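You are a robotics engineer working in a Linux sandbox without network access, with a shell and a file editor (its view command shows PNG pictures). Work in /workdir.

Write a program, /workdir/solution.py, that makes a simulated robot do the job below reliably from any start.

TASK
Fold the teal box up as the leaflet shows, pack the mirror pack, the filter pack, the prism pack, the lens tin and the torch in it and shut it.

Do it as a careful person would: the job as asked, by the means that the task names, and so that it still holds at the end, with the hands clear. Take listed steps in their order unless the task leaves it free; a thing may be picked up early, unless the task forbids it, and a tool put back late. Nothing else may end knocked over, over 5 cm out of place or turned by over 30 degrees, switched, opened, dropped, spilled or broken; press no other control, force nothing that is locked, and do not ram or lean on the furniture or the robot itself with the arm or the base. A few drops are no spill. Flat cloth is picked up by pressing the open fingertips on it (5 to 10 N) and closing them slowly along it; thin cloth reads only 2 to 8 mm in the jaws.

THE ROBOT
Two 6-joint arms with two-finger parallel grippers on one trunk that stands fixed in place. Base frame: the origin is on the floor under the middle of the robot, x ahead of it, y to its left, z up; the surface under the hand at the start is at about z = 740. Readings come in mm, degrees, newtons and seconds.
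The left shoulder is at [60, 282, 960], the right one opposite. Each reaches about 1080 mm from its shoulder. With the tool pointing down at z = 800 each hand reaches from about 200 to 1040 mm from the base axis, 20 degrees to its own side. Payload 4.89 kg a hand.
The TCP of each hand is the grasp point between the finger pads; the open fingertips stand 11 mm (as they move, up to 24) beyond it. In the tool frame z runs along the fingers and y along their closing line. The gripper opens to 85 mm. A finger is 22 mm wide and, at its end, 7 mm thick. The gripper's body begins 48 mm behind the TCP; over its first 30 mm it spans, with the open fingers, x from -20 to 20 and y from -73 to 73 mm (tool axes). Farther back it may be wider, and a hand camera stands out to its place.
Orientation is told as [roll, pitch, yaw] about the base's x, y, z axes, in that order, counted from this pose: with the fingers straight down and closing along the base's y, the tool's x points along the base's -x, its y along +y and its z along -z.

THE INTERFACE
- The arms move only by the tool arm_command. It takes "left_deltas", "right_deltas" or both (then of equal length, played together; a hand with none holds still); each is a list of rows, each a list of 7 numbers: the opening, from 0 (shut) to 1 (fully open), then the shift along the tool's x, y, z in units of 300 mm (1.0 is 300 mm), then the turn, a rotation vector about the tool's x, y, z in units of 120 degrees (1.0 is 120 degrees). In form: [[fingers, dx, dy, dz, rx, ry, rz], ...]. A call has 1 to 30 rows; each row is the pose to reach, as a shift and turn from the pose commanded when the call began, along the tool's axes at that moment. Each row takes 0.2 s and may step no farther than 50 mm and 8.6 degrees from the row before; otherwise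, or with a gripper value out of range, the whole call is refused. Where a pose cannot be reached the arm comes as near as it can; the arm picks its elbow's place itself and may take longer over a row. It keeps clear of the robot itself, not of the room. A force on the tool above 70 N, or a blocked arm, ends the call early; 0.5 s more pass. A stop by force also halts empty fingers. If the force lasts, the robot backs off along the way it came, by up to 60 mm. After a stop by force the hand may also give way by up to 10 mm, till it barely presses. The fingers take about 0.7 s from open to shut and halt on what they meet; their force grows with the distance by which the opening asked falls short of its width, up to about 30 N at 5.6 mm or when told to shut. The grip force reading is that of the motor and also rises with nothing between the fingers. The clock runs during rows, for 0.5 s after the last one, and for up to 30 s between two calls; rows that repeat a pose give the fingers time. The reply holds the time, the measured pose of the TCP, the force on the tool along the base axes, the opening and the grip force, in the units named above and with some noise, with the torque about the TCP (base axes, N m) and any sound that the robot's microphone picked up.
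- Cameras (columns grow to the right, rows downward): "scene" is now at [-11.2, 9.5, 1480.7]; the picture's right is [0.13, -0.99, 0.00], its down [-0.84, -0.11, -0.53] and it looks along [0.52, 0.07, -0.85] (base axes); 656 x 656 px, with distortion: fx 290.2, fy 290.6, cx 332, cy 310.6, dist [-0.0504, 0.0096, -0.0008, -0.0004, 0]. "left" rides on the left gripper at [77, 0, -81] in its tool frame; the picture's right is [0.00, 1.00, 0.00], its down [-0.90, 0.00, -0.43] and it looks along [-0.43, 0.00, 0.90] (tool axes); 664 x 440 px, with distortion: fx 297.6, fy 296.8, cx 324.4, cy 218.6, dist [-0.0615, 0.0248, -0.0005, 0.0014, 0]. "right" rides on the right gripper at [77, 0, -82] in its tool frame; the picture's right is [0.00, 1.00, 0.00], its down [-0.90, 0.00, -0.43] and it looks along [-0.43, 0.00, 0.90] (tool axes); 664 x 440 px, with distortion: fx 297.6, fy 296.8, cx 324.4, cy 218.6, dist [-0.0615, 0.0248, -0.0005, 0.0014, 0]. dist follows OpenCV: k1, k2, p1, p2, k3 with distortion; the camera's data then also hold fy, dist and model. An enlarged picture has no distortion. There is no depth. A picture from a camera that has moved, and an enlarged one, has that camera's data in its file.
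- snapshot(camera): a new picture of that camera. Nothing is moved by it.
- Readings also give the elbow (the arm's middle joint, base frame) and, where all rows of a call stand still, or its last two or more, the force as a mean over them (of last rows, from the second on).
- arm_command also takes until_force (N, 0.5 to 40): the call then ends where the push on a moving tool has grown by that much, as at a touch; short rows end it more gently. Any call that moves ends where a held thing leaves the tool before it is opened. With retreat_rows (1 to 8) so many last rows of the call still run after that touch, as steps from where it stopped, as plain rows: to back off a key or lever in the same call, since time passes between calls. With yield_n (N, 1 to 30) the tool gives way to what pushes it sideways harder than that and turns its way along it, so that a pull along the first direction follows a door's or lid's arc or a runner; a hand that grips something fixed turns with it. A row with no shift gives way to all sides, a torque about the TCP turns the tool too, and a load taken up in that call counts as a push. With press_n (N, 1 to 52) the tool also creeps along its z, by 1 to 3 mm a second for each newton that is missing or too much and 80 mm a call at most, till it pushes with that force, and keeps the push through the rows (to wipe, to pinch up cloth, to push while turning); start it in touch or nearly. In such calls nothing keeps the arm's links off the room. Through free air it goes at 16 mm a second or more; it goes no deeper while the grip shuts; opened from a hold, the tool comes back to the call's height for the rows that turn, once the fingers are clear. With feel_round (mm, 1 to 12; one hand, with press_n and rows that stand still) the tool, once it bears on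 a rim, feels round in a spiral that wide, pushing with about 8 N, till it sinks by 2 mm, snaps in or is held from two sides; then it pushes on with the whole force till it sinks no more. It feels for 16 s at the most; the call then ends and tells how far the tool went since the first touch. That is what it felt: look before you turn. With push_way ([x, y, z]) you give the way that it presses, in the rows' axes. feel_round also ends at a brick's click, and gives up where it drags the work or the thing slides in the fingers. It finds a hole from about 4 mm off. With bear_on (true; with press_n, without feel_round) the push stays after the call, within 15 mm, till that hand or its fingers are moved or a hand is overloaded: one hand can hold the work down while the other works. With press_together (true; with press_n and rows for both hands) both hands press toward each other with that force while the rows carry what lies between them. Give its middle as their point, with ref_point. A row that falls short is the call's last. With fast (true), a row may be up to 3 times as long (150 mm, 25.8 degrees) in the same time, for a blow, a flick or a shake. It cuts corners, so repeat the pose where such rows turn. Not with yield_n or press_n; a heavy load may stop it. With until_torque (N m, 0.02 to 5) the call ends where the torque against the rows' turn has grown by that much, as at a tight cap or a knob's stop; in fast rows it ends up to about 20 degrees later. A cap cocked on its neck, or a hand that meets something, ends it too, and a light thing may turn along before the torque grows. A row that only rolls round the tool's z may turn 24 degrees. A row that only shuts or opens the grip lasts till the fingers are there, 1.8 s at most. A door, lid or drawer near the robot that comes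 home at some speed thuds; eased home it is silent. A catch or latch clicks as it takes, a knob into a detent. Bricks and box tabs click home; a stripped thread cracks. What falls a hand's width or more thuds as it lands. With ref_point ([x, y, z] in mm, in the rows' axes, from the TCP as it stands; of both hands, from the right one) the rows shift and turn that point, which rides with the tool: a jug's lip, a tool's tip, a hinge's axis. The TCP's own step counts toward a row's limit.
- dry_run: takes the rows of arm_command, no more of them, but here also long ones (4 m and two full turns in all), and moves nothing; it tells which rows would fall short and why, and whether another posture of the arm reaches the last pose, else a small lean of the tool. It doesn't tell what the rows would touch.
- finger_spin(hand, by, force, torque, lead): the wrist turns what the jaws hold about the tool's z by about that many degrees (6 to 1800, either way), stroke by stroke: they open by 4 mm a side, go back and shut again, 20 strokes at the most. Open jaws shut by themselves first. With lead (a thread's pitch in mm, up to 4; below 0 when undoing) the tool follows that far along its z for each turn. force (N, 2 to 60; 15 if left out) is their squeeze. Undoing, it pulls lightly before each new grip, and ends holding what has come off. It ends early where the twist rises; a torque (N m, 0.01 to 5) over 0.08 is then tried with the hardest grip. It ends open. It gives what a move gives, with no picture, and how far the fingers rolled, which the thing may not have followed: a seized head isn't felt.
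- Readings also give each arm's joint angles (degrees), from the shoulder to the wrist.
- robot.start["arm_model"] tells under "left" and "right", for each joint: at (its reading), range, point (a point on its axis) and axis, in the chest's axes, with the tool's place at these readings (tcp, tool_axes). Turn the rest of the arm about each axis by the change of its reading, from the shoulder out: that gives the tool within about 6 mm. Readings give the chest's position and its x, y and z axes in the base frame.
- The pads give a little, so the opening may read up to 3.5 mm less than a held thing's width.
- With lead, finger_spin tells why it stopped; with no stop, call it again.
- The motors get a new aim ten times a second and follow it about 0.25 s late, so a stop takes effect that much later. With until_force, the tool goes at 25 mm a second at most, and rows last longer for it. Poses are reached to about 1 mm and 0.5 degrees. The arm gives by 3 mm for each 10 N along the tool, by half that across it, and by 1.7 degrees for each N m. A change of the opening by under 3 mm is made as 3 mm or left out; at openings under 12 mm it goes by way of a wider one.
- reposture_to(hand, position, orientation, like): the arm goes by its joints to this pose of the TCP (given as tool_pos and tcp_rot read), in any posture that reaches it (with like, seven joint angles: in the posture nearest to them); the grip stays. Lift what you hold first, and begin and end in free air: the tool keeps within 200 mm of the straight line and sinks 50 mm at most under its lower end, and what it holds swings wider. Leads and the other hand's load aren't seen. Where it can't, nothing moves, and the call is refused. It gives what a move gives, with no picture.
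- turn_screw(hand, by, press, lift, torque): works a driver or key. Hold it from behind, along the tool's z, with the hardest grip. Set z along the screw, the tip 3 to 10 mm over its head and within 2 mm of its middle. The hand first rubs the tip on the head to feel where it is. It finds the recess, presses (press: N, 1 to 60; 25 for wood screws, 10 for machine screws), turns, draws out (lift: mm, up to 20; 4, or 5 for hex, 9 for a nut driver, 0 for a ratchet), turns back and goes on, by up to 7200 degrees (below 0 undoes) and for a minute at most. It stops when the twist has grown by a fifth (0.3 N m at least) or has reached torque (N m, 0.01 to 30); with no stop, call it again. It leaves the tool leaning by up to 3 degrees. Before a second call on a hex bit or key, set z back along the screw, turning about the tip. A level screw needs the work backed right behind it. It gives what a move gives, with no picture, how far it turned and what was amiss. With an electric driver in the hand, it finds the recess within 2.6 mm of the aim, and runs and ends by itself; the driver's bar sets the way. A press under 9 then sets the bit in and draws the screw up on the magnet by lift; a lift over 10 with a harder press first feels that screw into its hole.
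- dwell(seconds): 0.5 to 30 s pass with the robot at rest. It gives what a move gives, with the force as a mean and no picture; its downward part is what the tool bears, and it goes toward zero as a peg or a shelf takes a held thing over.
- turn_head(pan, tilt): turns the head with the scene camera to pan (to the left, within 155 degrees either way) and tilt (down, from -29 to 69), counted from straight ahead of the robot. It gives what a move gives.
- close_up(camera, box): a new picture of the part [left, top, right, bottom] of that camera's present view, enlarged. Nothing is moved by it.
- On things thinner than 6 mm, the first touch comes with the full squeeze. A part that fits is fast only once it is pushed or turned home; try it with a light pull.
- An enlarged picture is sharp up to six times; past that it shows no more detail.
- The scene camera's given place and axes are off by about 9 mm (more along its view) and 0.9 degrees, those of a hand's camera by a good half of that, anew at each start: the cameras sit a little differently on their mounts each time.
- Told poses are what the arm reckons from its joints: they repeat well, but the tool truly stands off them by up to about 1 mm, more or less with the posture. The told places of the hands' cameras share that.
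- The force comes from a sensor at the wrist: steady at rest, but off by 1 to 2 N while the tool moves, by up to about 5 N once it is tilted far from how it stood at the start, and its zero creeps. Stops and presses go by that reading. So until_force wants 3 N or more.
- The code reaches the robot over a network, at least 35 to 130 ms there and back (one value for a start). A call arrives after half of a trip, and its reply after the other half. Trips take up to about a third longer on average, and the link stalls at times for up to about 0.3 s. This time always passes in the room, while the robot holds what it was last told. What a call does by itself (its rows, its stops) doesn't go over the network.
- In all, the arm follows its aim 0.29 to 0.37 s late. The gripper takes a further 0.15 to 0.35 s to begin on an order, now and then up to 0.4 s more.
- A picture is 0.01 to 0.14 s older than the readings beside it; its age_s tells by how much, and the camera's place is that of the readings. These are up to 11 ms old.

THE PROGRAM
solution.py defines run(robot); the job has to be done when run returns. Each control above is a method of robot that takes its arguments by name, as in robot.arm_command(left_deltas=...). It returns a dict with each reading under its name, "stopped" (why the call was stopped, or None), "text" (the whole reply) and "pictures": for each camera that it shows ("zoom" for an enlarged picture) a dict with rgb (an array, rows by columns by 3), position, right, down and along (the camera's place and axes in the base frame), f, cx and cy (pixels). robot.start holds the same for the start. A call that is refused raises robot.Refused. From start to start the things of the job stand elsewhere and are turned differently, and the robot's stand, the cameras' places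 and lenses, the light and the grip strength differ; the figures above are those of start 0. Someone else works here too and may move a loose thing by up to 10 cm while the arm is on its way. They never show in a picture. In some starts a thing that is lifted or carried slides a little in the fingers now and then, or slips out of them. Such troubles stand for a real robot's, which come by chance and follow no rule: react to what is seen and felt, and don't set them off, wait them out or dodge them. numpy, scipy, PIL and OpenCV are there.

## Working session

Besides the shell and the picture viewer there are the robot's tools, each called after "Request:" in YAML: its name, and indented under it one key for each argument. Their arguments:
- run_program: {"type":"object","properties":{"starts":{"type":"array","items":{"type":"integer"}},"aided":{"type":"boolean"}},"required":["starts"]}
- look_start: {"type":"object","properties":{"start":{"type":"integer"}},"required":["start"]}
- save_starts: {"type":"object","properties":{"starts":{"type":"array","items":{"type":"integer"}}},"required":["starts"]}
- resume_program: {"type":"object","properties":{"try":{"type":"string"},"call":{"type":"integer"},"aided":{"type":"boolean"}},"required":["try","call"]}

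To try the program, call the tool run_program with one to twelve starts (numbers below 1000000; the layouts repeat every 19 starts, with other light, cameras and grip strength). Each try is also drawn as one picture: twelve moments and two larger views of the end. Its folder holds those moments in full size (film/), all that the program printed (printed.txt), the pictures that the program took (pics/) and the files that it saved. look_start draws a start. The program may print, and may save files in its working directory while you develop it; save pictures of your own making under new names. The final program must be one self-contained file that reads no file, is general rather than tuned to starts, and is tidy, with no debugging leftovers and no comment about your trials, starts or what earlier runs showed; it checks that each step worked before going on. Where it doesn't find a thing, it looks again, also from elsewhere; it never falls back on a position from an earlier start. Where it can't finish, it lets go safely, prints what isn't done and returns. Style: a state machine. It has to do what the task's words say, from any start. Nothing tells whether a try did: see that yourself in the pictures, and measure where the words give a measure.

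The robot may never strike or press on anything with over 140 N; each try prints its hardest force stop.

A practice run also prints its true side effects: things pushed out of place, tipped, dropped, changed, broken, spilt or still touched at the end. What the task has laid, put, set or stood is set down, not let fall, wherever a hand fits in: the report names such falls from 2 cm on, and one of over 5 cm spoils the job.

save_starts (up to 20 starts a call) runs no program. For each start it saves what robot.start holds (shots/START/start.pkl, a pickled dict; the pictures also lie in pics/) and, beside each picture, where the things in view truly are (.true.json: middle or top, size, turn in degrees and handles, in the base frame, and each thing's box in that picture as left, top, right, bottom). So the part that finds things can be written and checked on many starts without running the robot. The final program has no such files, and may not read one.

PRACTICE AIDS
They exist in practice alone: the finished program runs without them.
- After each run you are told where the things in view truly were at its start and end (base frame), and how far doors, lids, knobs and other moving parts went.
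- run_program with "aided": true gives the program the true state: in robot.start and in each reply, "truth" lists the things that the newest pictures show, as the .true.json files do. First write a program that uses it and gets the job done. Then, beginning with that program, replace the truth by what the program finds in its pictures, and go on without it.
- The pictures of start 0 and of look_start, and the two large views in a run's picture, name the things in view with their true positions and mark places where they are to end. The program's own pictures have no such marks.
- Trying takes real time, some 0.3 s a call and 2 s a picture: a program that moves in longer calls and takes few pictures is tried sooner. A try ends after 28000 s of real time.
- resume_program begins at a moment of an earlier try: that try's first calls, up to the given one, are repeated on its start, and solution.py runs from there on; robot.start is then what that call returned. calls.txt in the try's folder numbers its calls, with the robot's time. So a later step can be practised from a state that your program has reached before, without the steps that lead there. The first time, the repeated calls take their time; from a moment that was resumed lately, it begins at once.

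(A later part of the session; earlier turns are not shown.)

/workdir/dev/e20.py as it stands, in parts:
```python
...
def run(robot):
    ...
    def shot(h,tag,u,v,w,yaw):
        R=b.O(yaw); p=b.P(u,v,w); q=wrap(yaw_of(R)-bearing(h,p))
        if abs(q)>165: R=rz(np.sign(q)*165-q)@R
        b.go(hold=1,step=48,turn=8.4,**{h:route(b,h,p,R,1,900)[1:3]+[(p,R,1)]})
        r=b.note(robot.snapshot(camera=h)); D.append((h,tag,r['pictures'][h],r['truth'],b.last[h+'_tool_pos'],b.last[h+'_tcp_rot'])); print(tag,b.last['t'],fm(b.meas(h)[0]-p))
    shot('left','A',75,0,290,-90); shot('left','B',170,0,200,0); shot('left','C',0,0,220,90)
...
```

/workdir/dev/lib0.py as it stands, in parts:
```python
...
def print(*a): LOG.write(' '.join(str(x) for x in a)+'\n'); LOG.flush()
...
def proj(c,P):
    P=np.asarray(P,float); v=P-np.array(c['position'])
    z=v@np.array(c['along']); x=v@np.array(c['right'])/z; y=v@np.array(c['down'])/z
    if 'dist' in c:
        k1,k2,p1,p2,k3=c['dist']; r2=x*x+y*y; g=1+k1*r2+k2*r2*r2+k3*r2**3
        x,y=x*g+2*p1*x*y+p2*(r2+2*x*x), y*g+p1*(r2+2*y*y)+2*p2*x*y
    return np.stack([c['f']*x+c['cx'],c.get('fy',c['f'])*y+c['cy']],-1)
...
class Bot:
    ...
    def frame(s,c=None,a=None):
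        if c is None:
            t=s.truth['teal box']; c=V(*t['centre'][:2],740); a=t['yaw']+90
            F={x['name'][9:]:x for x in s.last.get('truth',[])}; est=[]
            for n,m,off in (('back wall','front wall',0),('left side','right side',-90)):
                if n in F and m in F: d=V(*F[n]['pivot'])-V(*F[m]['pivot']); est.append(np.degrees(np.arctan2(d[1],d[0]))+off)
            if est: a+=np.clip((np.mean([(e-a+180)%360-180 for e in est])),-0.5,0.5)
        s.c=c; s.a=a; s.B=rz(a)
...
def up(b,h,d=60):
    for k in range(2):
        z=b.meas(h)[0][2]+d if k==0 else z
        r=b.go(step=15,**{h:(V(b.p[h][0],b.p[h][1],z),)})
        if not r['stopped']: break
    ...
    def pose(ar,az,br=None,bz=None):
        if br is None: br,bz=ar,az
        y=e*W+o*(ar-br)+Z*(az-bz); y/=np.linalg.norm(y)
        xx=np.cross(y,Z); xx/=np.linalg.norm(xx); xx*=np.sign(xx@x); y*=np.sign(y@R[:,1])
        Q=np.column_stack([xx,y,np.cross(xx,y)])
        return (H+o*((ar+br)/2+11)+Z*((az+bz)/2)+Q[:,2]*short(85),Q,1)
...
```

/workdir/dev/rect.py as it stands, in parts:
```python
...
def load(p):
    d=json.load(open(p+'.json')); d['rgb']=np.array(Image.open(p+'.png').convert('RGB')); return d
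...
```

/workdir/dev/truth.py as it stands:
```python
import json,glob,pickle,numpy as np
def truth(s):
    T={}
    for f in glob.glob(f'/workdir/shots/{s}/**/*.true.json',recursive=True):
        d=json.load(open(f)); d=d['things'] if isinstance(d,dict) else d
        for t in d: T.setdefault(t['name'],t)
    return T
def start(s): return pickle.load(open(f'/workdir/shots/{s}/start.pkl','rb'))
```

Request:
run_program:
  starts: [1,5,7]
  aided: true

```text
start 1: the program ran to its end; ended at 45 s after 25 calls; force stops 0; side effects: none; picture: runs/040_start1/film.png
truly, at the start (base frame, mm): teal box middle [392.0, 234.0, 741.0], turned -74.0 degrees; mirror pack middle [473.0, -91.0, 753.0], turned -82.0 degrees; teal box inside top [393.0, 234.0, 743.0], turned -74.0 degrees; filter pack middle [486.0, -180.0, 752.0], turned -82.0 degrees; prism pack middle [389.0, -104.0, 755.0], turned -82.0 degrees; lens tin middle [402.0, -193.0, 753.0], turned -82.0 degrees; torch middle [311.0, -160.0, 753.0], turned -82.0 degrees; teal box right lid wing middle [640.0, 200.0, 741.0], turned to 0.0 degrees (shut 90.0, open 0.0); teal box right back ear middle [533.0, 159.0, 741.0], turned to 0.0 degrees (shut 90.0, open 0.0); teal box lid middle [609.0, 296.0, 741.0], turned to 0.0 degrees (shut 90.0, open 0.0); teal box back wall middle [503.0, 266.0, 741.0], turned to -0.0 degrees (shut 90.0, open 0.0); teal box lid flap middle [711.0, 325.0, 741.0], turned to 0.0 degrees (shut 90.0, open 0.0); blue cloth middle [611.0, -358.0, 766.0], its own corners [[733.0, -355.0, 745.0], [625.0, -395.0, 745.0], [490.0, -385.0, 764.0], [623.0, -365.0, 792.0]], 20% lying open; teal box right side middle [422.0, 127.0, 741.0], turned to 0.0 degrees (shut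 90.0, open 0.0); teal box left lid wing middle [585.0, 393.0, 741.0], turned to 0.0 degrees (shut 90.0, open 0.0); teal box left back ear middle [472.0, 372.0, 741.0], turned to 0.0 degrees (shut 90.0, open 0.0)
truly, at the end (base frame, mm): teal box middle [392.0, 234.0, 741.0], turned -74.0 degrees; mirror pack middle [473.0, -91.0, 753.0], turned -82.0 degrees; teal box inside top [394.0, 235.0, 743.0], turned -74.0 degrees; filter pack middle [486.0, -180.0, 752.0], turned -82.0 degrees; prism pack middle [389.0, -104.0, 755.0], turned -82.0 degrees; lens tin middle [402.0, -193.0, 753.0], turned -82.0 degrees; torch middle [311.0, -160.0, 753.0], turned -82.0 degrees; teal box right side middle [422.0, 128.0, 742.0], turned to 0.1 degrees (shut 90.0, open 0.0); teal box left side middle [362.0, 341.0, 742.0], turned to 0.0 degrees (shut 90.0, open 0.0); teal box front wall middle [281.0, 202.0, 742.0], turned to 0.0 degrees (shut 90.0, open 0.0); teal box back wall middle [503.0, 266.0, 742.0], turned to 0.0 degrees (shut 90.0, open 0.0); teal box right back ear middle [533.0, 159.0, 742.0], turned to 0.1 degrees (shut 90.0, open 0.0); teal box right front ear middle [309.0, 96.0, 742.0], turned to 0.0 degrees (shut 90.0, open 0.0); teal box left back ear middle [473.0, 372.0, 742.0], turned to 0.0 degrees (shut 90.0, open 0.0); teal box left front ear middle [249.0, 308.0, 742.0], turned to -0.0 degrees (shut 90.0, open 0.0); teal box wall top middle [254.0, 195.0, 742.0], turned to -0.0 degrees (shut 90.0, open 0.0)
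truly, parts that move: teal box right lid wing turns from 90 (shut) to 0 (open) degrees: 0 at the start, 0 to 0 on the way, 0 at the end; teal box right back ear turns from 90 (shut) to 0 (open) degrees: 0 at the start, 0 to 0.1 on the way, 0.1 at the end; teal box lid turns from 90 (shut) to 0 (open) degrees: 0 at the start, 0 to 0 on the way, 0 at the end; teal box back wall turns from 90 (shut) to 0 (open) degrees: -0 at the start, -0 to 0.1 on the way, 0 at the end; teal box lid flap turns from 90 (shut) to 0 (open) degrees: 0 at the start, 0 to 0 on the way, 0 at the end; teal box right side turns from 90 (shut) to 0 (open) degrees: 0 at the start, 0 to 0.1 on the way, 0.1 at the end; teal box left lid wing turns from 90 (shut) to 0 (open) degrees: 0 at the start, 0 to 0 on the way, 0 at the end; teal box left back ear turns from 90 (shut) to 0 (open) degrees: 0 at the start, 0 to 0 on the way, 0 at the end

start 5: the program ran to its end; ended at 18 s after 8 calls; force stops 0; side effects: none; picture: runs/040_start5/film.png
truly, at the start (base frame, mm): teal box middle [512.0, 309.0, 741.0], turned -51.0 degrees; mirror pack middle [486.0, 62.0, 753.0], turned -20.0 degrees; teal box inside top [513.0, 310.0, 743.0], turned -51.0 degrees; filter pack middle [571.0, 32.0, 752.0], turned -20.0 degrees; prism pack middle [458.0, -18.0, 755.0], turned -20.0 degrees; lens tin middle [543.0, -49.0, 753.0], turned -20.0 degrees; torch middle [472.0, -113.0, 753.0], turned -20.0 degrees; teal box back wall middle [601.0, 382.0, 741.0], turned to -0.0 degrees (shut 90.0, open 0.0); cream goods tray middle [500.0, -33.0, 746.0], turned -20.0 degrees; teal box left back ear middle [531.0, 467.0, 741.0], turned to 0.0 degrees (shut 90.0, open 0.0); teal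 box left side middle [442.0, 394.0, 741.0], turned to 0.0 degrees (shut 90.0, open 0.0); teal box right back ear middle [671.0, 296.0, 741.0], turned to 0.0 degrees (shut 90.0, open 0.0); teal box lid middle [687.0, 452.0, 741.0], turned to 0.0 degrees (shut 90.0, open 0.0); blue cloth middle [711.0, -309.0, 766.0], its own corners [[833.0, -305.0, 745.0], [725.0, -345.0, 745.0], [590.0, -335.0, 764.0], [723.0, -315.0, 792.0]], 20% lying open; teal box right side middle [582.0, 223.0, 741.0], turned to 0.0 degrees (shut 90.0, open 0.0); teal box left lid wing middle [626.0, 532.0, 741.0], turned to 0.0 degrees (shut 90.0, open 0.0)
truly, at the end (base frame, mm): teal box middle [512.0, 309.0, 741.0], turned -51.0 degrees; mirror pack middle [486.0, 62.0, 753.0], turned -20.0 degrees; teal box inside top [513.0, 310.0, 743.0], turned -51.0 degrees; filter pack middle [571.0, 32.0, 752.0], turned -20.0 degrees; teal box left back ear middle [531.0, 467.0, 741.0], turned to 0.0 degrees (shut 90.0, open 0.0); teal box right side middle [582.0, 223.0, 741.0], turned to 0.0 degrees (shut 90.0, open 0.0); teal box back wall middle [601.0, 382.0, 741.0], turned to -0.0 degrees (shut 90.0, open 0.0); teal box left side middle [442.0, 394.0, 741.0], turned to 0.0 degrees (shut 90.0, open 0.0); teal box left lid wing middle [626.0, 532.0, 741.0], turned to 0.0 degrees (shut 90.0, open 0.0); teal box right back ear middle [671.0, 296.0, 741.0], turned to 0.0 degrees (shut 90.0, open 0.0); teal box front wall middle [422.0, 235.0, 741.0], turned to -0.0 degrees (shut 90.0, open 0.0); teal box right front ear middle [491.0, 149.0, 741.0], turned to -0.0 degrees (shut 90.0, open 0.0); teal box wall top middle [401.0, 218.0, 741.0], turned to -0.0 degrees (shut 90.0, open 0.0); teal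 box inner wall middle [380.0, 201.0, 741.0], turned to 0.0 degrees (shut 90.0, open 0.0); teal box left front ear middle [351.0, 320.0, 741.0], turned to -0.0 degrees (shut 90.0, open 0.0); teal box lid middle [687.0, 452.0, 741.0], turned to 0.0 degrees (shut 90.0, open 0.0)
truly, parts that move: teal box back wall turns from 90 (shut) to 0 (open) degrees: -0 at the start, -0 to -0 on the way, -0 at the end; teal box left back ear turns from 90 (shut) to 0 (open) degrees: 0 at the start, 0 to 0 on the way, 0 at the end; teal box left side turns from 90 (shut) to 0 (open) degrees: 0 at the start, 0 to 0 on the way, 0 at the end; teal box right back ear turns from 90 (shut) to 0 (open) degrees: 0 at the start, 0 to 0 on the way, 0 at the end; teal box lid turns from 90 (shut) to 0 (open) degrees: 0 at the start, 0 to 0 on the way, 0 at the end; teal box right side turns from 90 (shut) to 0 (open) degrees: 0 at the start, 0 to 0 on the way, 0 at the end; teal box left lid wing turns from 90 (shut) to 0 (open) degrees: 0 at the start, 0 to 0 on the way, 0 at the end; teal box right lid wing turns from 90 (shut) to 0 (open) degrees: 0 at the start, 0 to 0 on the way, 0 at the end

start 7: the program ran to its end; ended at 41 s after 22 calls; force stops 0; side effects: kit box is still touched; picture: runs/040_start7/film.png
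truly, at the start (base frame, mm): teal box middle [420.0, 222.0, 741.0], turned -47.0 degrees; mirror pack middle [482.0, -100.0, 753.0], turned -93.0 degrees; teal box inside top [421.0, 223.0, 743.0], turned -47.0 degrees; filter pack middle [478.0, -190.0, 752.0], turned -93.0 degrees; prism pack middle [397.0, -96.0, 755.0], turned -93.0 degrees; lens tin middle [393.0, -186.0, 753.0], turned -93.0 degrees; torch middle [310.0, -137.0, 753.0], turned -93.0 degrees; blue cloth middle [611.0, -359.0, 766.0], its own corners [[733.0, -355.0, 745.0], [625.0, -395.0, 745.0], [490.0, -385.0, 764.0], [623.0, -365.0, 792.0]], 20% lying open; grey tray middle [635.0, -385.0, 752.0], turned 180.0 degrees; teal box right back ear middle [580.0, 220.0, 741.0], turned to 0.0 degrees (shut 90.0, open 0.0); teal box right side middle [495.0, 141.0, 741.0], turned to 0.0 degrees (shut 90.0, open 0.0); teal box back wall middle [505.0, 301.0, 741.0], turned to -0.0 degrees (shut 90.0, open 0.0); teal box right lid wing middle [657.0, 305.0, 741.0], turned to 0.0 degrees (shut 90.0, open 0.0); teal box lid middle [586.0, 376.0, 741.0], turned to 0.0 degrees (shut 90.0, open 0.0); kit box leaflet middle [885.0, -165.0, 873.0], turned -90.0 degrees; teal box left back ear middle [429.0, 382.0, 741.0], turned to 0.0 degrees (shut 90.0, open 0.0)
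truly, at the end (base frame, mm): teal box middle [420.0, 222.0, 741.0], turned -47.0 degrees; mirror pack middle [482.0, -100.0, 753.0], turned -93.0 degrees; teal box inside top [421.0, 224.0, 743.0], turned -47.0 degrees; filter pack middle [478.0, -190.0, 752.0], turned -93.0 degrees; prism pack middle [397.0, -96.0, 755.0], turned -93.0 degrees; lens tin middle [393.0, -186.0, 753.0], turned -93.0 degrees; torch middle [310.0, -137.0, 753.0], turned -93.0 degrees; teal box left side middle [345.0, 303.0, 741.0], turned to 0.0 degrees (shut 90.0, open 0.0); teal box right side middle [496.0, 141.0, 741.0], turned to 0.1 degrees (shut 90.0, open 0.0); teal box front wall middle [335.0, 144.0, 741.0], turned to 0.0 degrees (shut 90.0, open 0.0); teal box back wall middle [505.0, 301.0, 741.0], turned to 0.1 degrees (shut 90.0, open 0.0); teal box left front ear middle [259.0, 223.0, 742.0], turned to -0.0 degrees (shut 90.0, open 0.0); teal box right back ear middle [580.0, 220.0, 741.0], turned to 0.1 degrees (shut 90.0, open 0.0); teal box left back ear middle [429.0, 382.0, 741.0], turned to 0.0 degrees (shut 90.0, open 0.0); teal box right front ear middle [409.0, 62.0, 742.0], turned to 0.0 degrees (shut 90.0, open 0.0); teal box wall top middle [315.0, 125.0, 742.0], turned to -0.0 degrees (shut 90.0, open 0.0)
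truly, parts that move: teal box right back ear turns from 90 (shut) to 0 (open) degrees: 0 at the start, 0 to 0.1 on the way, 0.1 at the end; teal box right side turns from 90 (shut) to 0 (open) degrees: 0 at the start, 0 to 0.1 on the way, 0.1 at the end; teal box back wall turns from 90 (shut) to 0 (open) degrees: -0 at the start, -0 to 0.1 on the way, 0.1 at the end; teal box right lid wing turns from 90 (shut) to 0 (open) degrees: 0 at the start, 0 to 0 on the way, 0 at the end; teal box lid turns from 90 (shut) to 0 (open) degrees: 0 at the start, 0 to 0 on the way, 0 at the end; teal box left back ear turns from 90 (shut) to 0 (open) degrees: 0 at the start, 0 to 0 on the way, 0 at the end; teal box left side turns from 90 (shut) to 0 (open) degrees: 0 at the start, 0 to 0 on the way, 0 at the end; teal box left lid wing turns from 90 (shut) to 0 (open) degrees: 0 at the start, 0 to 0 on the way, 0 at the end
```

```bash
cd /workdir; ls runs | tail -3; cat runs/040_start1/log.txt | grep -v '^left_\|^right_\|^chest\|^head\|^t:' | cut -c1-400
```

```text
040_start1
040_start5
040_start7
A 3.1 0.1,-0.2,-0.2
B 6.6 0.2,-0.3,-0.2
C 10.2 0.2,-0.1,-0.1
D 18.0 -1.0,0.1,-0.4
E 21.6 -0.2,-0.2,0.3
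tray 24.4 -0.1,-0.2,0.3
lens tin 26.3 -0.4,-0.4,0.4
torch 28.3 -0.2,-0.4,-0.1
  STOP stopped in row 6 (right hand): the force on the tool changed by as much as was asked; the commanded pose now l
right joints allow a turn about the tool's z of: [230.0, -110.0]
stopped in row 6 (right hand): the force on the tool changed by as much as was asked; the commanded pose now lies on the row's line, as far along as the tool got
touch t=34.2  | l 145.4,297.1,250.1 F -0.1,0.1,0.0 g85.1 | r -0.0,-30.4,6.5 F -0.0,-1.5,0.9
right joints allow a turn about the tool's z of: [230.0, -110.0]
bear t=35.5  | l 144.9,296.9,250.5 F -0.1,0.3,0.1 g85.1 | r -0.1,-30.5,6.1 F -7.2,-4.8,28.3
left near t=39.1  | l -1.7,158.9,16.0 F 0.2,0.4,0.3 g85.1 | r -0.1,-30.5,6.0 F -7.4,-4.9,31.1
  STOP stopped in row 9 (left hand): the force on the tool changed by as much as was asked; the commanded pose now li
left joints allow a turn about the tool's z of: [80.0, -270.0]
stopped in row 9 (left hand): the force on the tool changed by as much as was asked; the commanded pose now lies on the row's line, as far along as the tool got
left touch t=41.5  | l -1.9,158.9,-13.0 F 0.4,-0.5,1.1 g85.1 | r 0.0,-30.4,6.0 F -7.0,-5.2,30.9
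after t=43.1  | l -1.8,158.9,-12.9 F 0.7,-0.9,0.4 g85.1 | r 0.0,-30.4,6.0 F -7.0,-4.8,30.8
left up t=44.2  | l -0.1,160.9,59.6 F 0.5,-0.3,0.7 g85.1 | r 0.0,-30.4,6.0 F -5.8,-4.6,29.7
right joints allow a turn about the tool's z of: [230.0, -110.0]
right up t=45.3  | l 0.7,160.7,59.4 F -0.0,-0.1,0.0 g85.1 | r -0.1,-30.6,22.2 F 0.0,-1.4,0.2
```

```bash
cd /workdir; for s in 5 7; do cat runs/040_start$s/log.txt | grep -v '^left_\|^right_\|^chest\|^head\|^t:\|joints allow' | cut -c1-400 | tail -12; done; python3 - <<'E'
import pickle
from PIL import Image
D=pickle.load(open('/workdir/runs/040_start1/views.pkl','rb'))
W=Image.new('RGB',(664*3,440*3))
for i,d in enumerate(D): W.paste(Image.fromarray(d[2]['rgb']),((i%3)*664,(i//3)*440))
W.save('/tmp/m.png')
E
```

```text
A 2.6 0.2,0.1,0.0
B 6.2 0.4,0.3,0.0
C 9.8 -0.2,-0.0,0.0
  SHORT right 40.3 right hand out of reach, approached as far as the arm can: row 15 (row 15: joint 3 at its end (1 is at the shoulder); short by 10.0 mm and 2.0 degrees) [47.0, 64.0, 0.0, 5.5, 69.8, 89.9, -72.0]
ABORT
C 9.5 0.3,0.0,0.2
D 18.6 -0.5,-0.1,-0.2
E 22.2 0.1,-0.1,-0.3
tray 24.9 -0.5,-0.2,-0.2
lens tin 26.9 -0.1,-0.6,-0.3
torch 28.9 -0.3,-0.6,0.1
  STOP stopped in row 6 (right hand): the force on the tool changed by as much as was asked; the commanded pose now l
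stopped in row 6 (right hand): the force on the tool changed by as much as was asked; the commanded pose now lies on the row's line, as far along as the tool got
touch t=36.3  | l 252.2,226.9,249.7 F -0.1,0.2,0.1 g85.3 | r -0.3,-30.4,6.4 F 0.2,-0.4,1.5
bear t=37.7  | l 251.5,227.0,250.3 F 0.1,-0.1,0.2 g85.3 | r -0.1,-30.3,5.7 F -8.7,-0.4,29.4
  SHORT left 21.3 left hand out of reach, approached as far as the arm can: row 12 (row 12: the arm would meet the robot's body; short by 20.0 mm and 0.0 degrees) [-12.6, -10.0, 0.0, 159.2, 149.2, 89.9, -59.2]
ABORT
```

View /tmp/m.png

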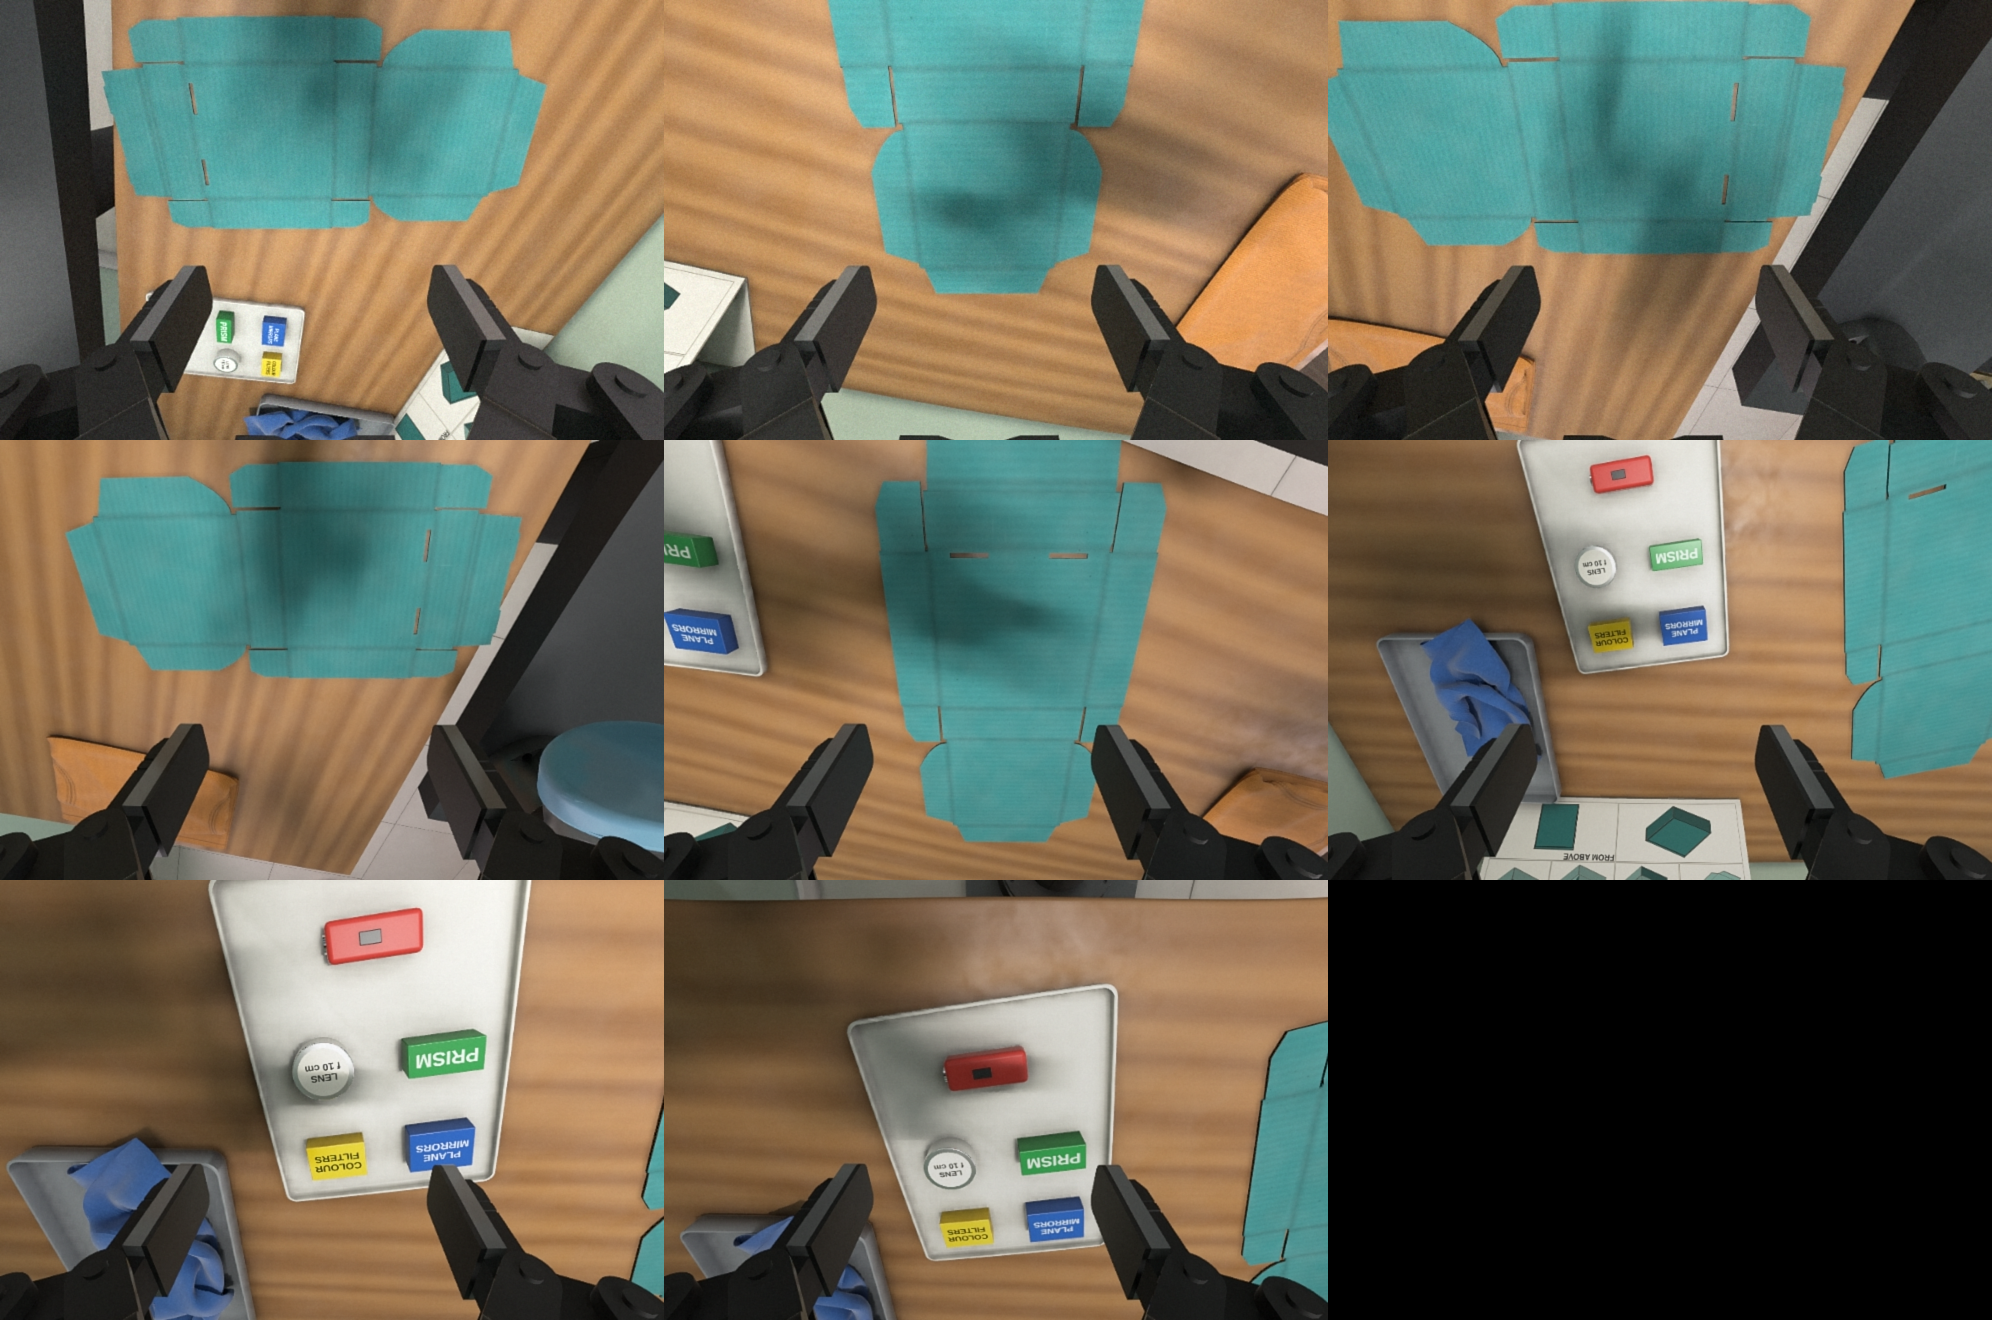

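```bash
cd /workdir
mkdir -p dev/final; cat > dev/final/00_head.py <<'E'
"""Fold the teal mailer box as its leaflet shows, pack the five goods in it and shut it.

Lengths are in mm, angles in degrees and forces in N.  The box frame has its origin on the
table under the middle of the box's floor: u points to the lid, v to the left and w up.
A hand's pose is that of the end of its shut fingertips.
"""
import itertools
from collections import Counter, namedtuple

import cv2
import numpy as np
from scipy.optimize import least_squares
from scipy.spatial.transform import Rotation

TABLE = 740.0
HANDS = ("left", "right")
SIGN = {"left": 1, "right": -1}
OTHER = {"left": "right", "right": "left"}
X, Y, Z = np.eye(3)


# ---------------------------------------------------------------------------- geometry

def vec(*numbers):
    return np.array(numbers, float)


def unit(v):
    return v / np.linalg.norm(v)


def cos_sin(angle):
    return np.cos(np.radians(angle)), np.sin(np.radians(angle))


def wrap(angle, period=360.0):
    return (angle + period / 2) % period - period / 2


def turn(axis, angle):
    """The rotation by an angle about a unit axis."""
    c, s = cos_sin(angle)
    x, y, z = axis
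    return c * np.eye(3) + s * np.array([[0, -z, y], [z, 0, -x], [-y, x, 0]]) + (1 - c) * np.outer(axis, axis)


def rotation_vector(matrix):
    return np.degrees(Rotation.from_matrix(matrix).as_rotvec())


def rotation(vector):
    return Rotation.from_rotvec(np.radians(vector)).as_matrix()


def axes_from(x, z):
    """Tool axes with the fingers along z and the camera's side as near to x as can be."""
    z = unit(z)
    x = unit(x - z * (x @ z))
    return np.column_stack([x, np.cross(z, x), z])


E
cat > dev/final/10_model.py <<'E'
# ---------------------------------------------------------------------------- the box

CARD = 2.8
HALF_LENGTH, HALF_WIDTH = 91.5, 86.5
WALL = 48.1
EAR_HINGE = 88.0
LID_HINGE = HALF_LENGTH + WALL
LID_LENGTH = 172.9
FLAP_HINGE = LID_HINGE + LID_LENGTH
WING_HINGE = 82.0
FRONT_EDGE, FLAP_EDGE = 197.5, 353.0

# A panel of the flat blank: the panel it hangs on, the way from the crease to the free edge,
# its outline (ending on the crease) and the outline's edges that are creases, not cuts.
Panel = namedtuple("Panel", "parent out outline creases")


def blank_panels():
    def across(half):
        return half + [(u, -v) for u, v in reversed(half)]

    panels = {
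        "floor": Panel(None, None, across([(-HALF_LENGTH, HALF_WIDTH), (HALF_LENGTH, HALF_WIDTH)]), (0, 1, 2)),
        "front wall": Panel("floor", -X, across([(-HALF_LENGTH, 89), (-139.3, 89)]), (1,)),
        "wall top": Panel("front wall", -X, across([(-139.3, 89), (-146.3, 89)]), (1,)),
        "inner wall": Panel("wall top", -X, across([(-146.3, 85), (-194.5, 82)]), (1,)),
        "back wall": Panel("floor", X, across([(HALF_LENGTH, 89), (LID_HINGE, 89)]), (1,)),
        "lid": Panel("back wall", X, across([(LID_HINGE, WING_HINGE), (FLAP_HINGE, WING_HINGE)]), (0, 1, 2)),
        "flap": Panel("lid", X, across([(FLAP_HINGE, 79), (FLAP_EDGE, 70)]), ()),
    }
    side = [(-EAR_HINGE, HALF_WIDTH), (-EAR_HINGE, 134.8), (EAR_HINGE, 134.8), (EAR_HINGE, HALF_WIDTH)]
    ear = [(EAR_HINGE, 89.5), (146, 89.5), (146, 124), (128, 134), (EAR_HINGE, 134)]
    wing = [(150, WING_HINGE), (156, 99), (172, 113), (195, 121), (301, 121), (312, WING_HINGE)]
    for name, s in SIGN.items():
        panels[f"{name} side"] = Panel("floor", s * Y, [(u, s * v) for u, v in side], (0, 2))
        panels[f"{name} wing"] = Panel("lid", s * Y, [(u, s * v) for u, v in wing], ())
        for end, e in (("front", -1), ("back", 1)):
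            panels[f"{name} {end} ear"] = Panel(f"{name} side", e * X, [(e * u, s * v) for u, v in ear], ())
    return panels


PANELS = blank_panels()
HINGES = [name for name in PANELS if name != "floor"]
PLACE = ["x", "y", "heading"]


def hangs_on(name, hinge):
    return name is not None and (name == hinge or hangs_on(PANELS[name].parent, hinge))


def contains(outline, points):
    """Which of the points lie in a convex outline."""
    corners = np.array(outline)
    edges = np.roll(corners, -1, 0) - corners
    side = edges[:, 0] * (points[:, 1, None] - corners[:, 1]) - edges[:, 1] * (points[:, 0, None] - corners[:, 0])
    return (side >= 0).all(1) | (side <= 0).all(1)


def sample_panels(spacing=7.0):
    """Points along all outlines: their panel, place, tangent and outward way, and whether they are on a cut."""
    rows = []
    for index, panel in enumerate(PANELS.values()):
        corners = np.array([(u, v, 0.0) for u, v in panel.outline])
        for k, (a, b) in enumerate(zip(corners, np.roll(corners, -1, 0))):
            tangent = unit(b - a)
            outward = np.cross(tangent, Z)
            outward *= np.sign(outward @ (a - corners.mean(0)))
            count = max(1, int(np.linalg.norm(b - a) / spacing))
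            cut = k not in panel.creases and k < len(corners) - 1
            rows += [(index, a + (b - a) * (i + 0.5) / count, tangent, outward, cut) for i in range(count)]
    return [np.array(column) for column in zip(*rows)]


EDGE_PANEL, EDGE_POINT, EDGE_TANGENT, EDGE_OUTWARD, EDGE_CUT = sample_panels()


class Box(dict):
    """The box's place on the table and the angle of each crease, from flat."""

    def changed(self, values):
        return Box({**self, **values})

    @property
    def origin(self):
        return vec(self["x"], self["y"], TABLE)

    @property
    def axes(self):
        return turn(Z, self["heading"])

    def to_base(self, points):
        return np.asarray(points, float) @ self.axes.T + self.origin

    def to_box(self, points):
        return (np.asarray(points, float) - self.origin) @ self.axes

    def frames(self):
        """For each panel, the rotation and shift that take its flat middle plane to the base frame."""
        frames = {}
        for name, panel in PANELS.items():
            if panel.parent is None:
                frames[name] = self.axes, self.origin + Z * CARD / 2
                continue
            axes, shift = frames[panel.parent]
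            fold = turn(vec(panel.out[1], -panel.out[0], 0), self[name])
            crease = vec(*panel.outline[0], 0)
            frames[name] = axes @ fold, shift + axes @ (crease - fold @ crease)
        return tuple(np.array(part) for part in zip(*frames.values()))

    def outline_points(self):
        axes, shifts = self.frames()
        return each_times(axes[EDGE_PANEL], EDGE_POINT) + shifts[EDGE_PANEL]


def each_times(matrices, vectors):
    return np.einsum("nij,nj->ni", matrices, vectors)


E
cat > dev/final/20_vision.py <<'E'
# ---------------------------------------------------------------------------- seeing the box

class View:
    """A picture with its camera; mount is the correction (shift, turn) of the camera's told pose."""

    def __init__(self, camera, picture, mount=np.zeros(6)):
        self.camera, self.picture = camera, picture
        self.rgb = np.asarray(picture["rgb"], np.float32)
        red, green, blue = cv2.split(cv2.GaussianBlur(self.rgb, (0, 0), 0.8))
        light = red + green + blue + 15
        self.green = 2 * green - red - blue
        self.teal = (((np.minimum(green, blue) - red) / light > 0.075) & (self.green / light > 0.09)
                     & (blue > 0.72 * green))
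        self.wood = (red - blue) / light > 0.11
        self.set_mount(mount)

    def set_mount(self, mount):
        told = np.column_stack([self.picture[key] for key in ("right", "down", "along")])
        self.axes = told @ rotation(mount[3:])
        self.position = self.picture["position"] + told @ mount[:3]

    def project(self, points):
        lens = self.picture
        local = (points - self.position) @ self.axes
        x, y = (np.clip(local[..., k] / np.maximum(local[..., 2], 1.0), -1.8, 1.8) for k in (0, 1))
        k1, k2, p1, p2, k3 = lens.get("dist", np.zeros(5))
        r2 = x * x + y * y
        gain = 1 + r2 * (k1 + r2 * (k2 + r2 * k3))
        x, y = (x * gain + 2 * p1 * x * y + p2 * (r2 + 2 * x * x),
                y * gain + 2 * p2 * x * y + p1 * (r2 + 2 * y * y))
        return np.stack([lens["f"] * x + lens["cx"], lens.get("fy", lens["f"]) * y + lens["cy"]], -1)

    def shows(self, pixels, margin=4):
        size = np.array(self.rgb.shape[1::-1])
        return ((pixels > margin) & (pixels < size - 1 - margin)).all(-1)


def sample(image, pixels):
    """An image's values at pixels of any shape; zero outside it."""
    grid = pixels.reshape(-1, pixels.shape[-2], 2).astype(np.float32)
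    values = cv2.remap(np.asarray(image, np.float32), grid, None, cv2.INTER_LINEAR)
    return values.reshape(pixels.shape[:-1] + image.shape[2:])


def search_place(view, box, reach, swing):
    """The place, within a reach and swing of the box's, at which its shape covers most teal and least table."""
    evidence = cv2.GaussianBlur(view.teal.astype(np.float32) - view.wood, (0, 0), 1.0)
    shape = box.to_box(box.outline_points())
    middles = np.array([shape[EDGE_PANEL == k].mean(0) for k in range(len(PANELS))])[EDGE_PANEL]
    shape = (shape + 0.15 * (middles - shape))[::6]
    step, turn_step = max(reach / 16, 8.0), 6.0
    while step > 1:
        offsets = np.arange(-reach, reach + 0.1, step)
        shifts = box.origin + np.array([(x, y, 0) for x in offsets for y in offsets])
        headings = box["heading"] + np.arange(-swing, swing + 0.1, turn_step)
        scores = np.array([sample(evidence, view.project(shifts[:, None] + shape @ turn(Z, h).T)).mean(1)
                           for h in headings])
        best = np.argwhere(scores >= scores.max() - 0.002)
        i, j = best[len(best) // 2]
        box = box.changed({"x": shifts[j, 0], "y": shifts[j, 1], "heading": wrap(headings[i])})
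        reach, swing, step, turn_step = 1.5 * step, 1.5 * turn_step, step / 2, turn_step / 2
    return box, scores.max()


def meets_card(frames, eye, points, own, before):
    """Which rays from the eye through the points meet another panel, up to this far beyond the point."""
    rays = points - eye
    limit = 1 + before / np.linalg.norm(rays, axis=1)
    met = np.zeros(len(points), bool)
    for index, (panel, axes, shift) in enumerate(zip(PANELS.values(), *frames)):
        start, ways = (eye - shift) @ axes, rays @ axes
        reach = -start[2] / np.where(np.abs(ways[:, 2]) < 1e-6, 1e-6, ways[:, 2])
        met |= (own != index) & (reach > 0) & (reach < limit) & contains(panel.outline, start + ways * reach[:, None])
    return met


Edges = namedtuple("Edges", "panel flat pixel normal")


def expected_edges(view, box, hinge="floor"):
    """Where the view should show the teal end, on the panels that hang on a hinge."""
    frames = box.frames()
    chosen = np.array([hangs_on(name, hinge) for name in PANELS])[EDGE_PANEL]
    panel, cut = EDGE_PANEL[chosen], EDGE_CUT[chosen]
    axes = frames[0][panel]
    middle = each_times(axes, EDGE_POINT[chosen]) + frames[1][panel]
    tangent, outward = each_times(axes, EDGE_TANGENT[chosen]), each_times(axes, EDGE_OUTWARD[chosen])
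    to_eye = view.position - middle
    face = np.sign((axes[:, :, 2] * to_eye).sum(1))[:, None] * CARD / 2
    point = middle + axes[:, :, 2] * face
    pixel = view.project(point)
    along = view.project(point + tangent) - pixel
    length = np.linalg.norm(along, axis=1)
    normal = along[:, ::-1] * (1, -1) / (length[:, None] + 1e-9)
    rim_in_view = (outward * to_eye).sum(1) > 0
    beyond = point + 2.5 * outward - 2 * axes[:, :, 2] * face * rim_in_view[:, None]
    normal *= np.sign((normal * (view.project(beyond) - pixel)).sum(1))[:, None]
    rim = (normal * (view.project(middle - axes[:, :, 2] * face) - pixel)).sum(1)
    keep = (view.shows(pixel) & (length > 0.25) & ~meets_card(frames, view.position, point, panel, -2.0)
            & (cut & (rim > 1.0) | ~meets_card(frames, view.position, beyond, panel, 1000.0))
            & (cut | ~rim_in_view))
    return Edges(panel[keep], (EDGE_POINT[chosen] + Z * face)[keep], pixel[keep], normal[keep])


def find_edges(view, edges, reach):
    """For each expected edge, how far along its normal the teal ends, and how clearly (0 to 1)."""
    if not len(edges.pixel):
        return np.zeros(0), np.zeros(0)
    steps = np.arange(-reach - 2, reach + 2.1, 0.5)
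    lines = edges.pixel[:, None] + edges.normal[:, None] * steps[:, None]
    tangent = edges.normal[:, None, ::-1] * (1, -1)
    profile = np.mean([sample(view.green, lines + k * tangent) for k in (-1.5, 0, 1.5)], 0)
    drop = profile[:, :-4] - profile[:, 4:]
    inside = sample(view.teal, lines[:, :-8])
    clarity = np.clip(2.5 * drop[:, 2:-2] / (np.abs(profile[:, :-8]) + 15), 0, None) * inside
    peak = (drop[:, 2:-2] >= drop[:, 1:-3]) & (drop[:, 2:-2] > drop[:, 3:-1])
    offsets = steps[4:-4]
    merit = peak * np.minimum(clarity, 1) * (1 - 0.4 * (offsets / reach) ** 2)
    rows, best = np.arange(len(lines)), merit.argmax(1)
    before, at, after = (drop[rows, best + 2 + k] for k in (-1, 0, 1))
    fine = np.clip(0.25 * (after - before) / np.maximum(2 * at - before - after, 1e-3), -0.25, 0.25)
    return offsets[best] + fine, np.clip((merit[rows, best] - 0.2) / 0.5, 0, 1)


def agreement(views, box, hinge="floor", reach=2.0):
    """How clearly each expected edge of what hangs on a hinge is there."""
    return np.concatenate([find_edges(view, expected_edges(view, box, hinge), reach)[1] for view in views])


def scan_hinges(views, box, ranges):
    """The angles, out of these ranges for a chain of creases, whose edges are best found."""
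    def merit(candidate):
        return (agreement(views, candidate, next(iter(ranges)), 3.0) - 0.4).sum()

    candidates = [box.changed(dict(zip(ranges, angles))) for angles in itertools.product(*ranges.values())]
    return max([box] + candidates, key=merit)


def fit(views, box, hinges=(), mounts=None, reaches=(8, 5, 3, 2)):
    """Fit the box's place and these creases to the edges in the views; given mounts are fitted too, in place."""
    names = PLACE + list(hinges)
    cameras = sorted({view.camera for view in views}) if mounts is not None else []
    first = np.array([box[name] for name in names] + [0.0] * 6 * len(cameras))
    spread = np.array([100.0] * 3 + [8.0] * len(hinges) + ([6.0] * 3 + [0.6] * 3) * len(cameras))
    values = np.concatenate([first[:len(names)]] + [mounts[camera] for camera in cameras])

    def apply(values):
        for camera, mount in zip(cameras, values[len(names):].reshape(-1, 6)):
            mounts[camera] = mount
        for view in views if cameras else ():
            view.set_mount(mounts[view.camera])
        return box.changed(dict(zip(names, values)))

    def positions(values, found):
        axes, shifts = apply(values).frames()
        return np.concatenate([
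            (view.project(each_times(axes[edges.panel], edges.flat) + shifts[edges.panel]) * edges.normal).sum(1)
            for view, edges in zip(views, found)])

    for reach in reaches:
        found = [expected_edges(view, apply(values)) for view in views]
        offset, clarity = (np.concatenate(part) for part in
                           zip(*(find_edges(view, edges, reach) for view, edges in zip(views, found))))
        now = positions(values, found)
        slopes = np.column_stack([(positions(values + 0.05 * e, found) - now) / 0.05 for e in np.eye(len(values))])
        step = np.zeros(len(values))
        for scale in (reach, reach / 2, reach / 4, reach / 4):
            weight = clarity / (1 + ((offset - slopes @ step) / scale) ** 2)
            step = np.linalg.solve((slopes.T * weight) @ slopes + np.diag(spread ** -2.0),
                                   (slopes.T * weight) @ offset + (first - values) / spread ** 2)
        values = values + step
    return apply(values)


E
cat > dev/vis.py <<'E'
import sys,glob,pickle,time,json
sys.path.insert(0,'/workdir/dev')
src=''.join(open(f).read() for f in sorted(glob.glob('/workdir/dev/final/[0-9]*.py')))
exec(compile(src,'final','exec'))
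from PIL import Image
from truth import *
np.set_printoptions(precision=2,suppress=True,linewidth=200)
def flat(x,y,h): return Box({'x':x,'y':y,'heading':h,**{n:0. for n in HINGES}})
def overlay(view,box,k=2,reach=2):
    im=cv2.resize(view.rgb.astype(np.uint8),None,fx=k,fy=k,interpolation=cv2.INTER_CUBIC)
    e=expected_edges(view,box); o,c=find_edges(view,e,reach)
    for p,q in zip(e.pixel,c): cv2.circle(im,tuple(int(round(x*16)) for x in (p+0.5)*k-0.5),24,(255,255,0) if q>0.5 else (255,0,0),-1,cv2.LINE_AA,4)
    return im
def rectify(view,box,u0,u1,v0,v1,k,w=2.8):
    U,Vv=np.meshgrid(np.arange(u0,u1,1/k),np.arange(v1,v0,-1/k))
    px=view.project(box.to_base(np.stack([U,Vv,U*0+w],-1)))
    return sample(view.rgb,px),view.shows(px)
E
cat > /tmp/t1.py <<'E'
exec(open('/workdir/dev/vis.py').read())
for s in (1,7):
    D=pickle.load(open(f'runs/040_start{s}/views.pkl','rb')); T=truth(s)['teal box']
    t0=time.time(); sv=View('scene',start(s)['pictures']['scene'])
    b,sc=search_place(sv,flat(520,150,0),400,180); print('scene',b['x'],b['y'],b['heading'],sc,time.time()-t0,T['centre'],T['yaw']+90)
    V=[View(d[0],d[2]) for d in D[:5]]
    b,sc=search_place(V[0],b,40,12); print('hand',b['x'],b['y'],b['heading'],sc,time.time()-t0)
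    m={'left':np.zeros(6),'right':np.zeros(6)}
    b=fit(V,b,mounts=m,reaches=(16,10,6,4,2,2)); print('fit',b['x'],b['y'],b['heading'],m,time.time()-t0,[round(agreement([v],b).mean(),2) for v in V])
    for v in V:
        c=fit([v],b); print('   single',np.array([c[k]-b[k] for k in PLACE]))
    if s==1:
        ims=[rectify(v,b,-210,365,-145,145,3.4) for v in V]
        A=np.ma.median(np.ma.array([i for i,m in ims],mask=[np.repeat(~m[...,None],3,2) for i,m in ims]),0).filled(0).astype(np.uint8).copy()
        for p in PANELS.values(): cv2.polylines(A,[np.int32([((u+210)*3.4*16,(145-v)*3.4*16) for u,v in p.outline])],True,(255,0,0),1,cv2.LINE_AA,4)
        Image.fromarray(A).save('/tmp/m.png')
E
python3 /tmp/t1.py
```

```text
scene 412.1875 251.5625 16.125 0.96569043 0.4955604076385498 [392.0, 234.0, 741.0] 16.0
hand 386.1875 241.5625 16.125 0.98055893 0.5299677848815918
fit 391.3548496557105 233.58140968405965 16.2766572593711 {'left': array([ 2.9 ,  7.02,  4.03, -0.14,  0.07, -0.05]), 'right': array([ 0.4 ,  3.16,  3.74,  0.6 ,  0.27, -0.48])} 0.6907327175140381 [np.float64(0.81), np.float64(0.8), np.float64(0.74), np.float64(0.85), np.float64(0.83)]
   single [0.14 0.12 0.01]
   single [-0.11  0.32 -0.18]
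   single [0.08 0.1  0.01]
   single [-0.54 -0.18  0.  ]
   single [ 0.16 -0.07  0.02]
scene 437.1875 220.3125 42.375 0.99349797 0.2611873149871826 [420.0, 222.0, 741.0] 43.0
hand 417.1875 218.3125 42.375 0.9706318 0.2776165008544922
fit 419.77169572928267 221.88070840673066 42.72862302945465 {'left': array([-0.89,  2.95, -2.83,  0.47,  0.45,  0.24]), 'right': array([-4.13,  6.37,  2.58,  0.54,  0.71, -0.08])} 0.43589067459106445 [np.float64(0.86), np.float64(0.8), np.float64(0.82), np.float64(0.87), np.float64(0.87)]
   single [0.32 0.39 0.34]
   single [-0.76 -0.96  0.08]
   single [-0.2   0.1  -0.09]
   single [-0.18 -0.26  0.02]
   single [0.26 0.11 0.02]
```

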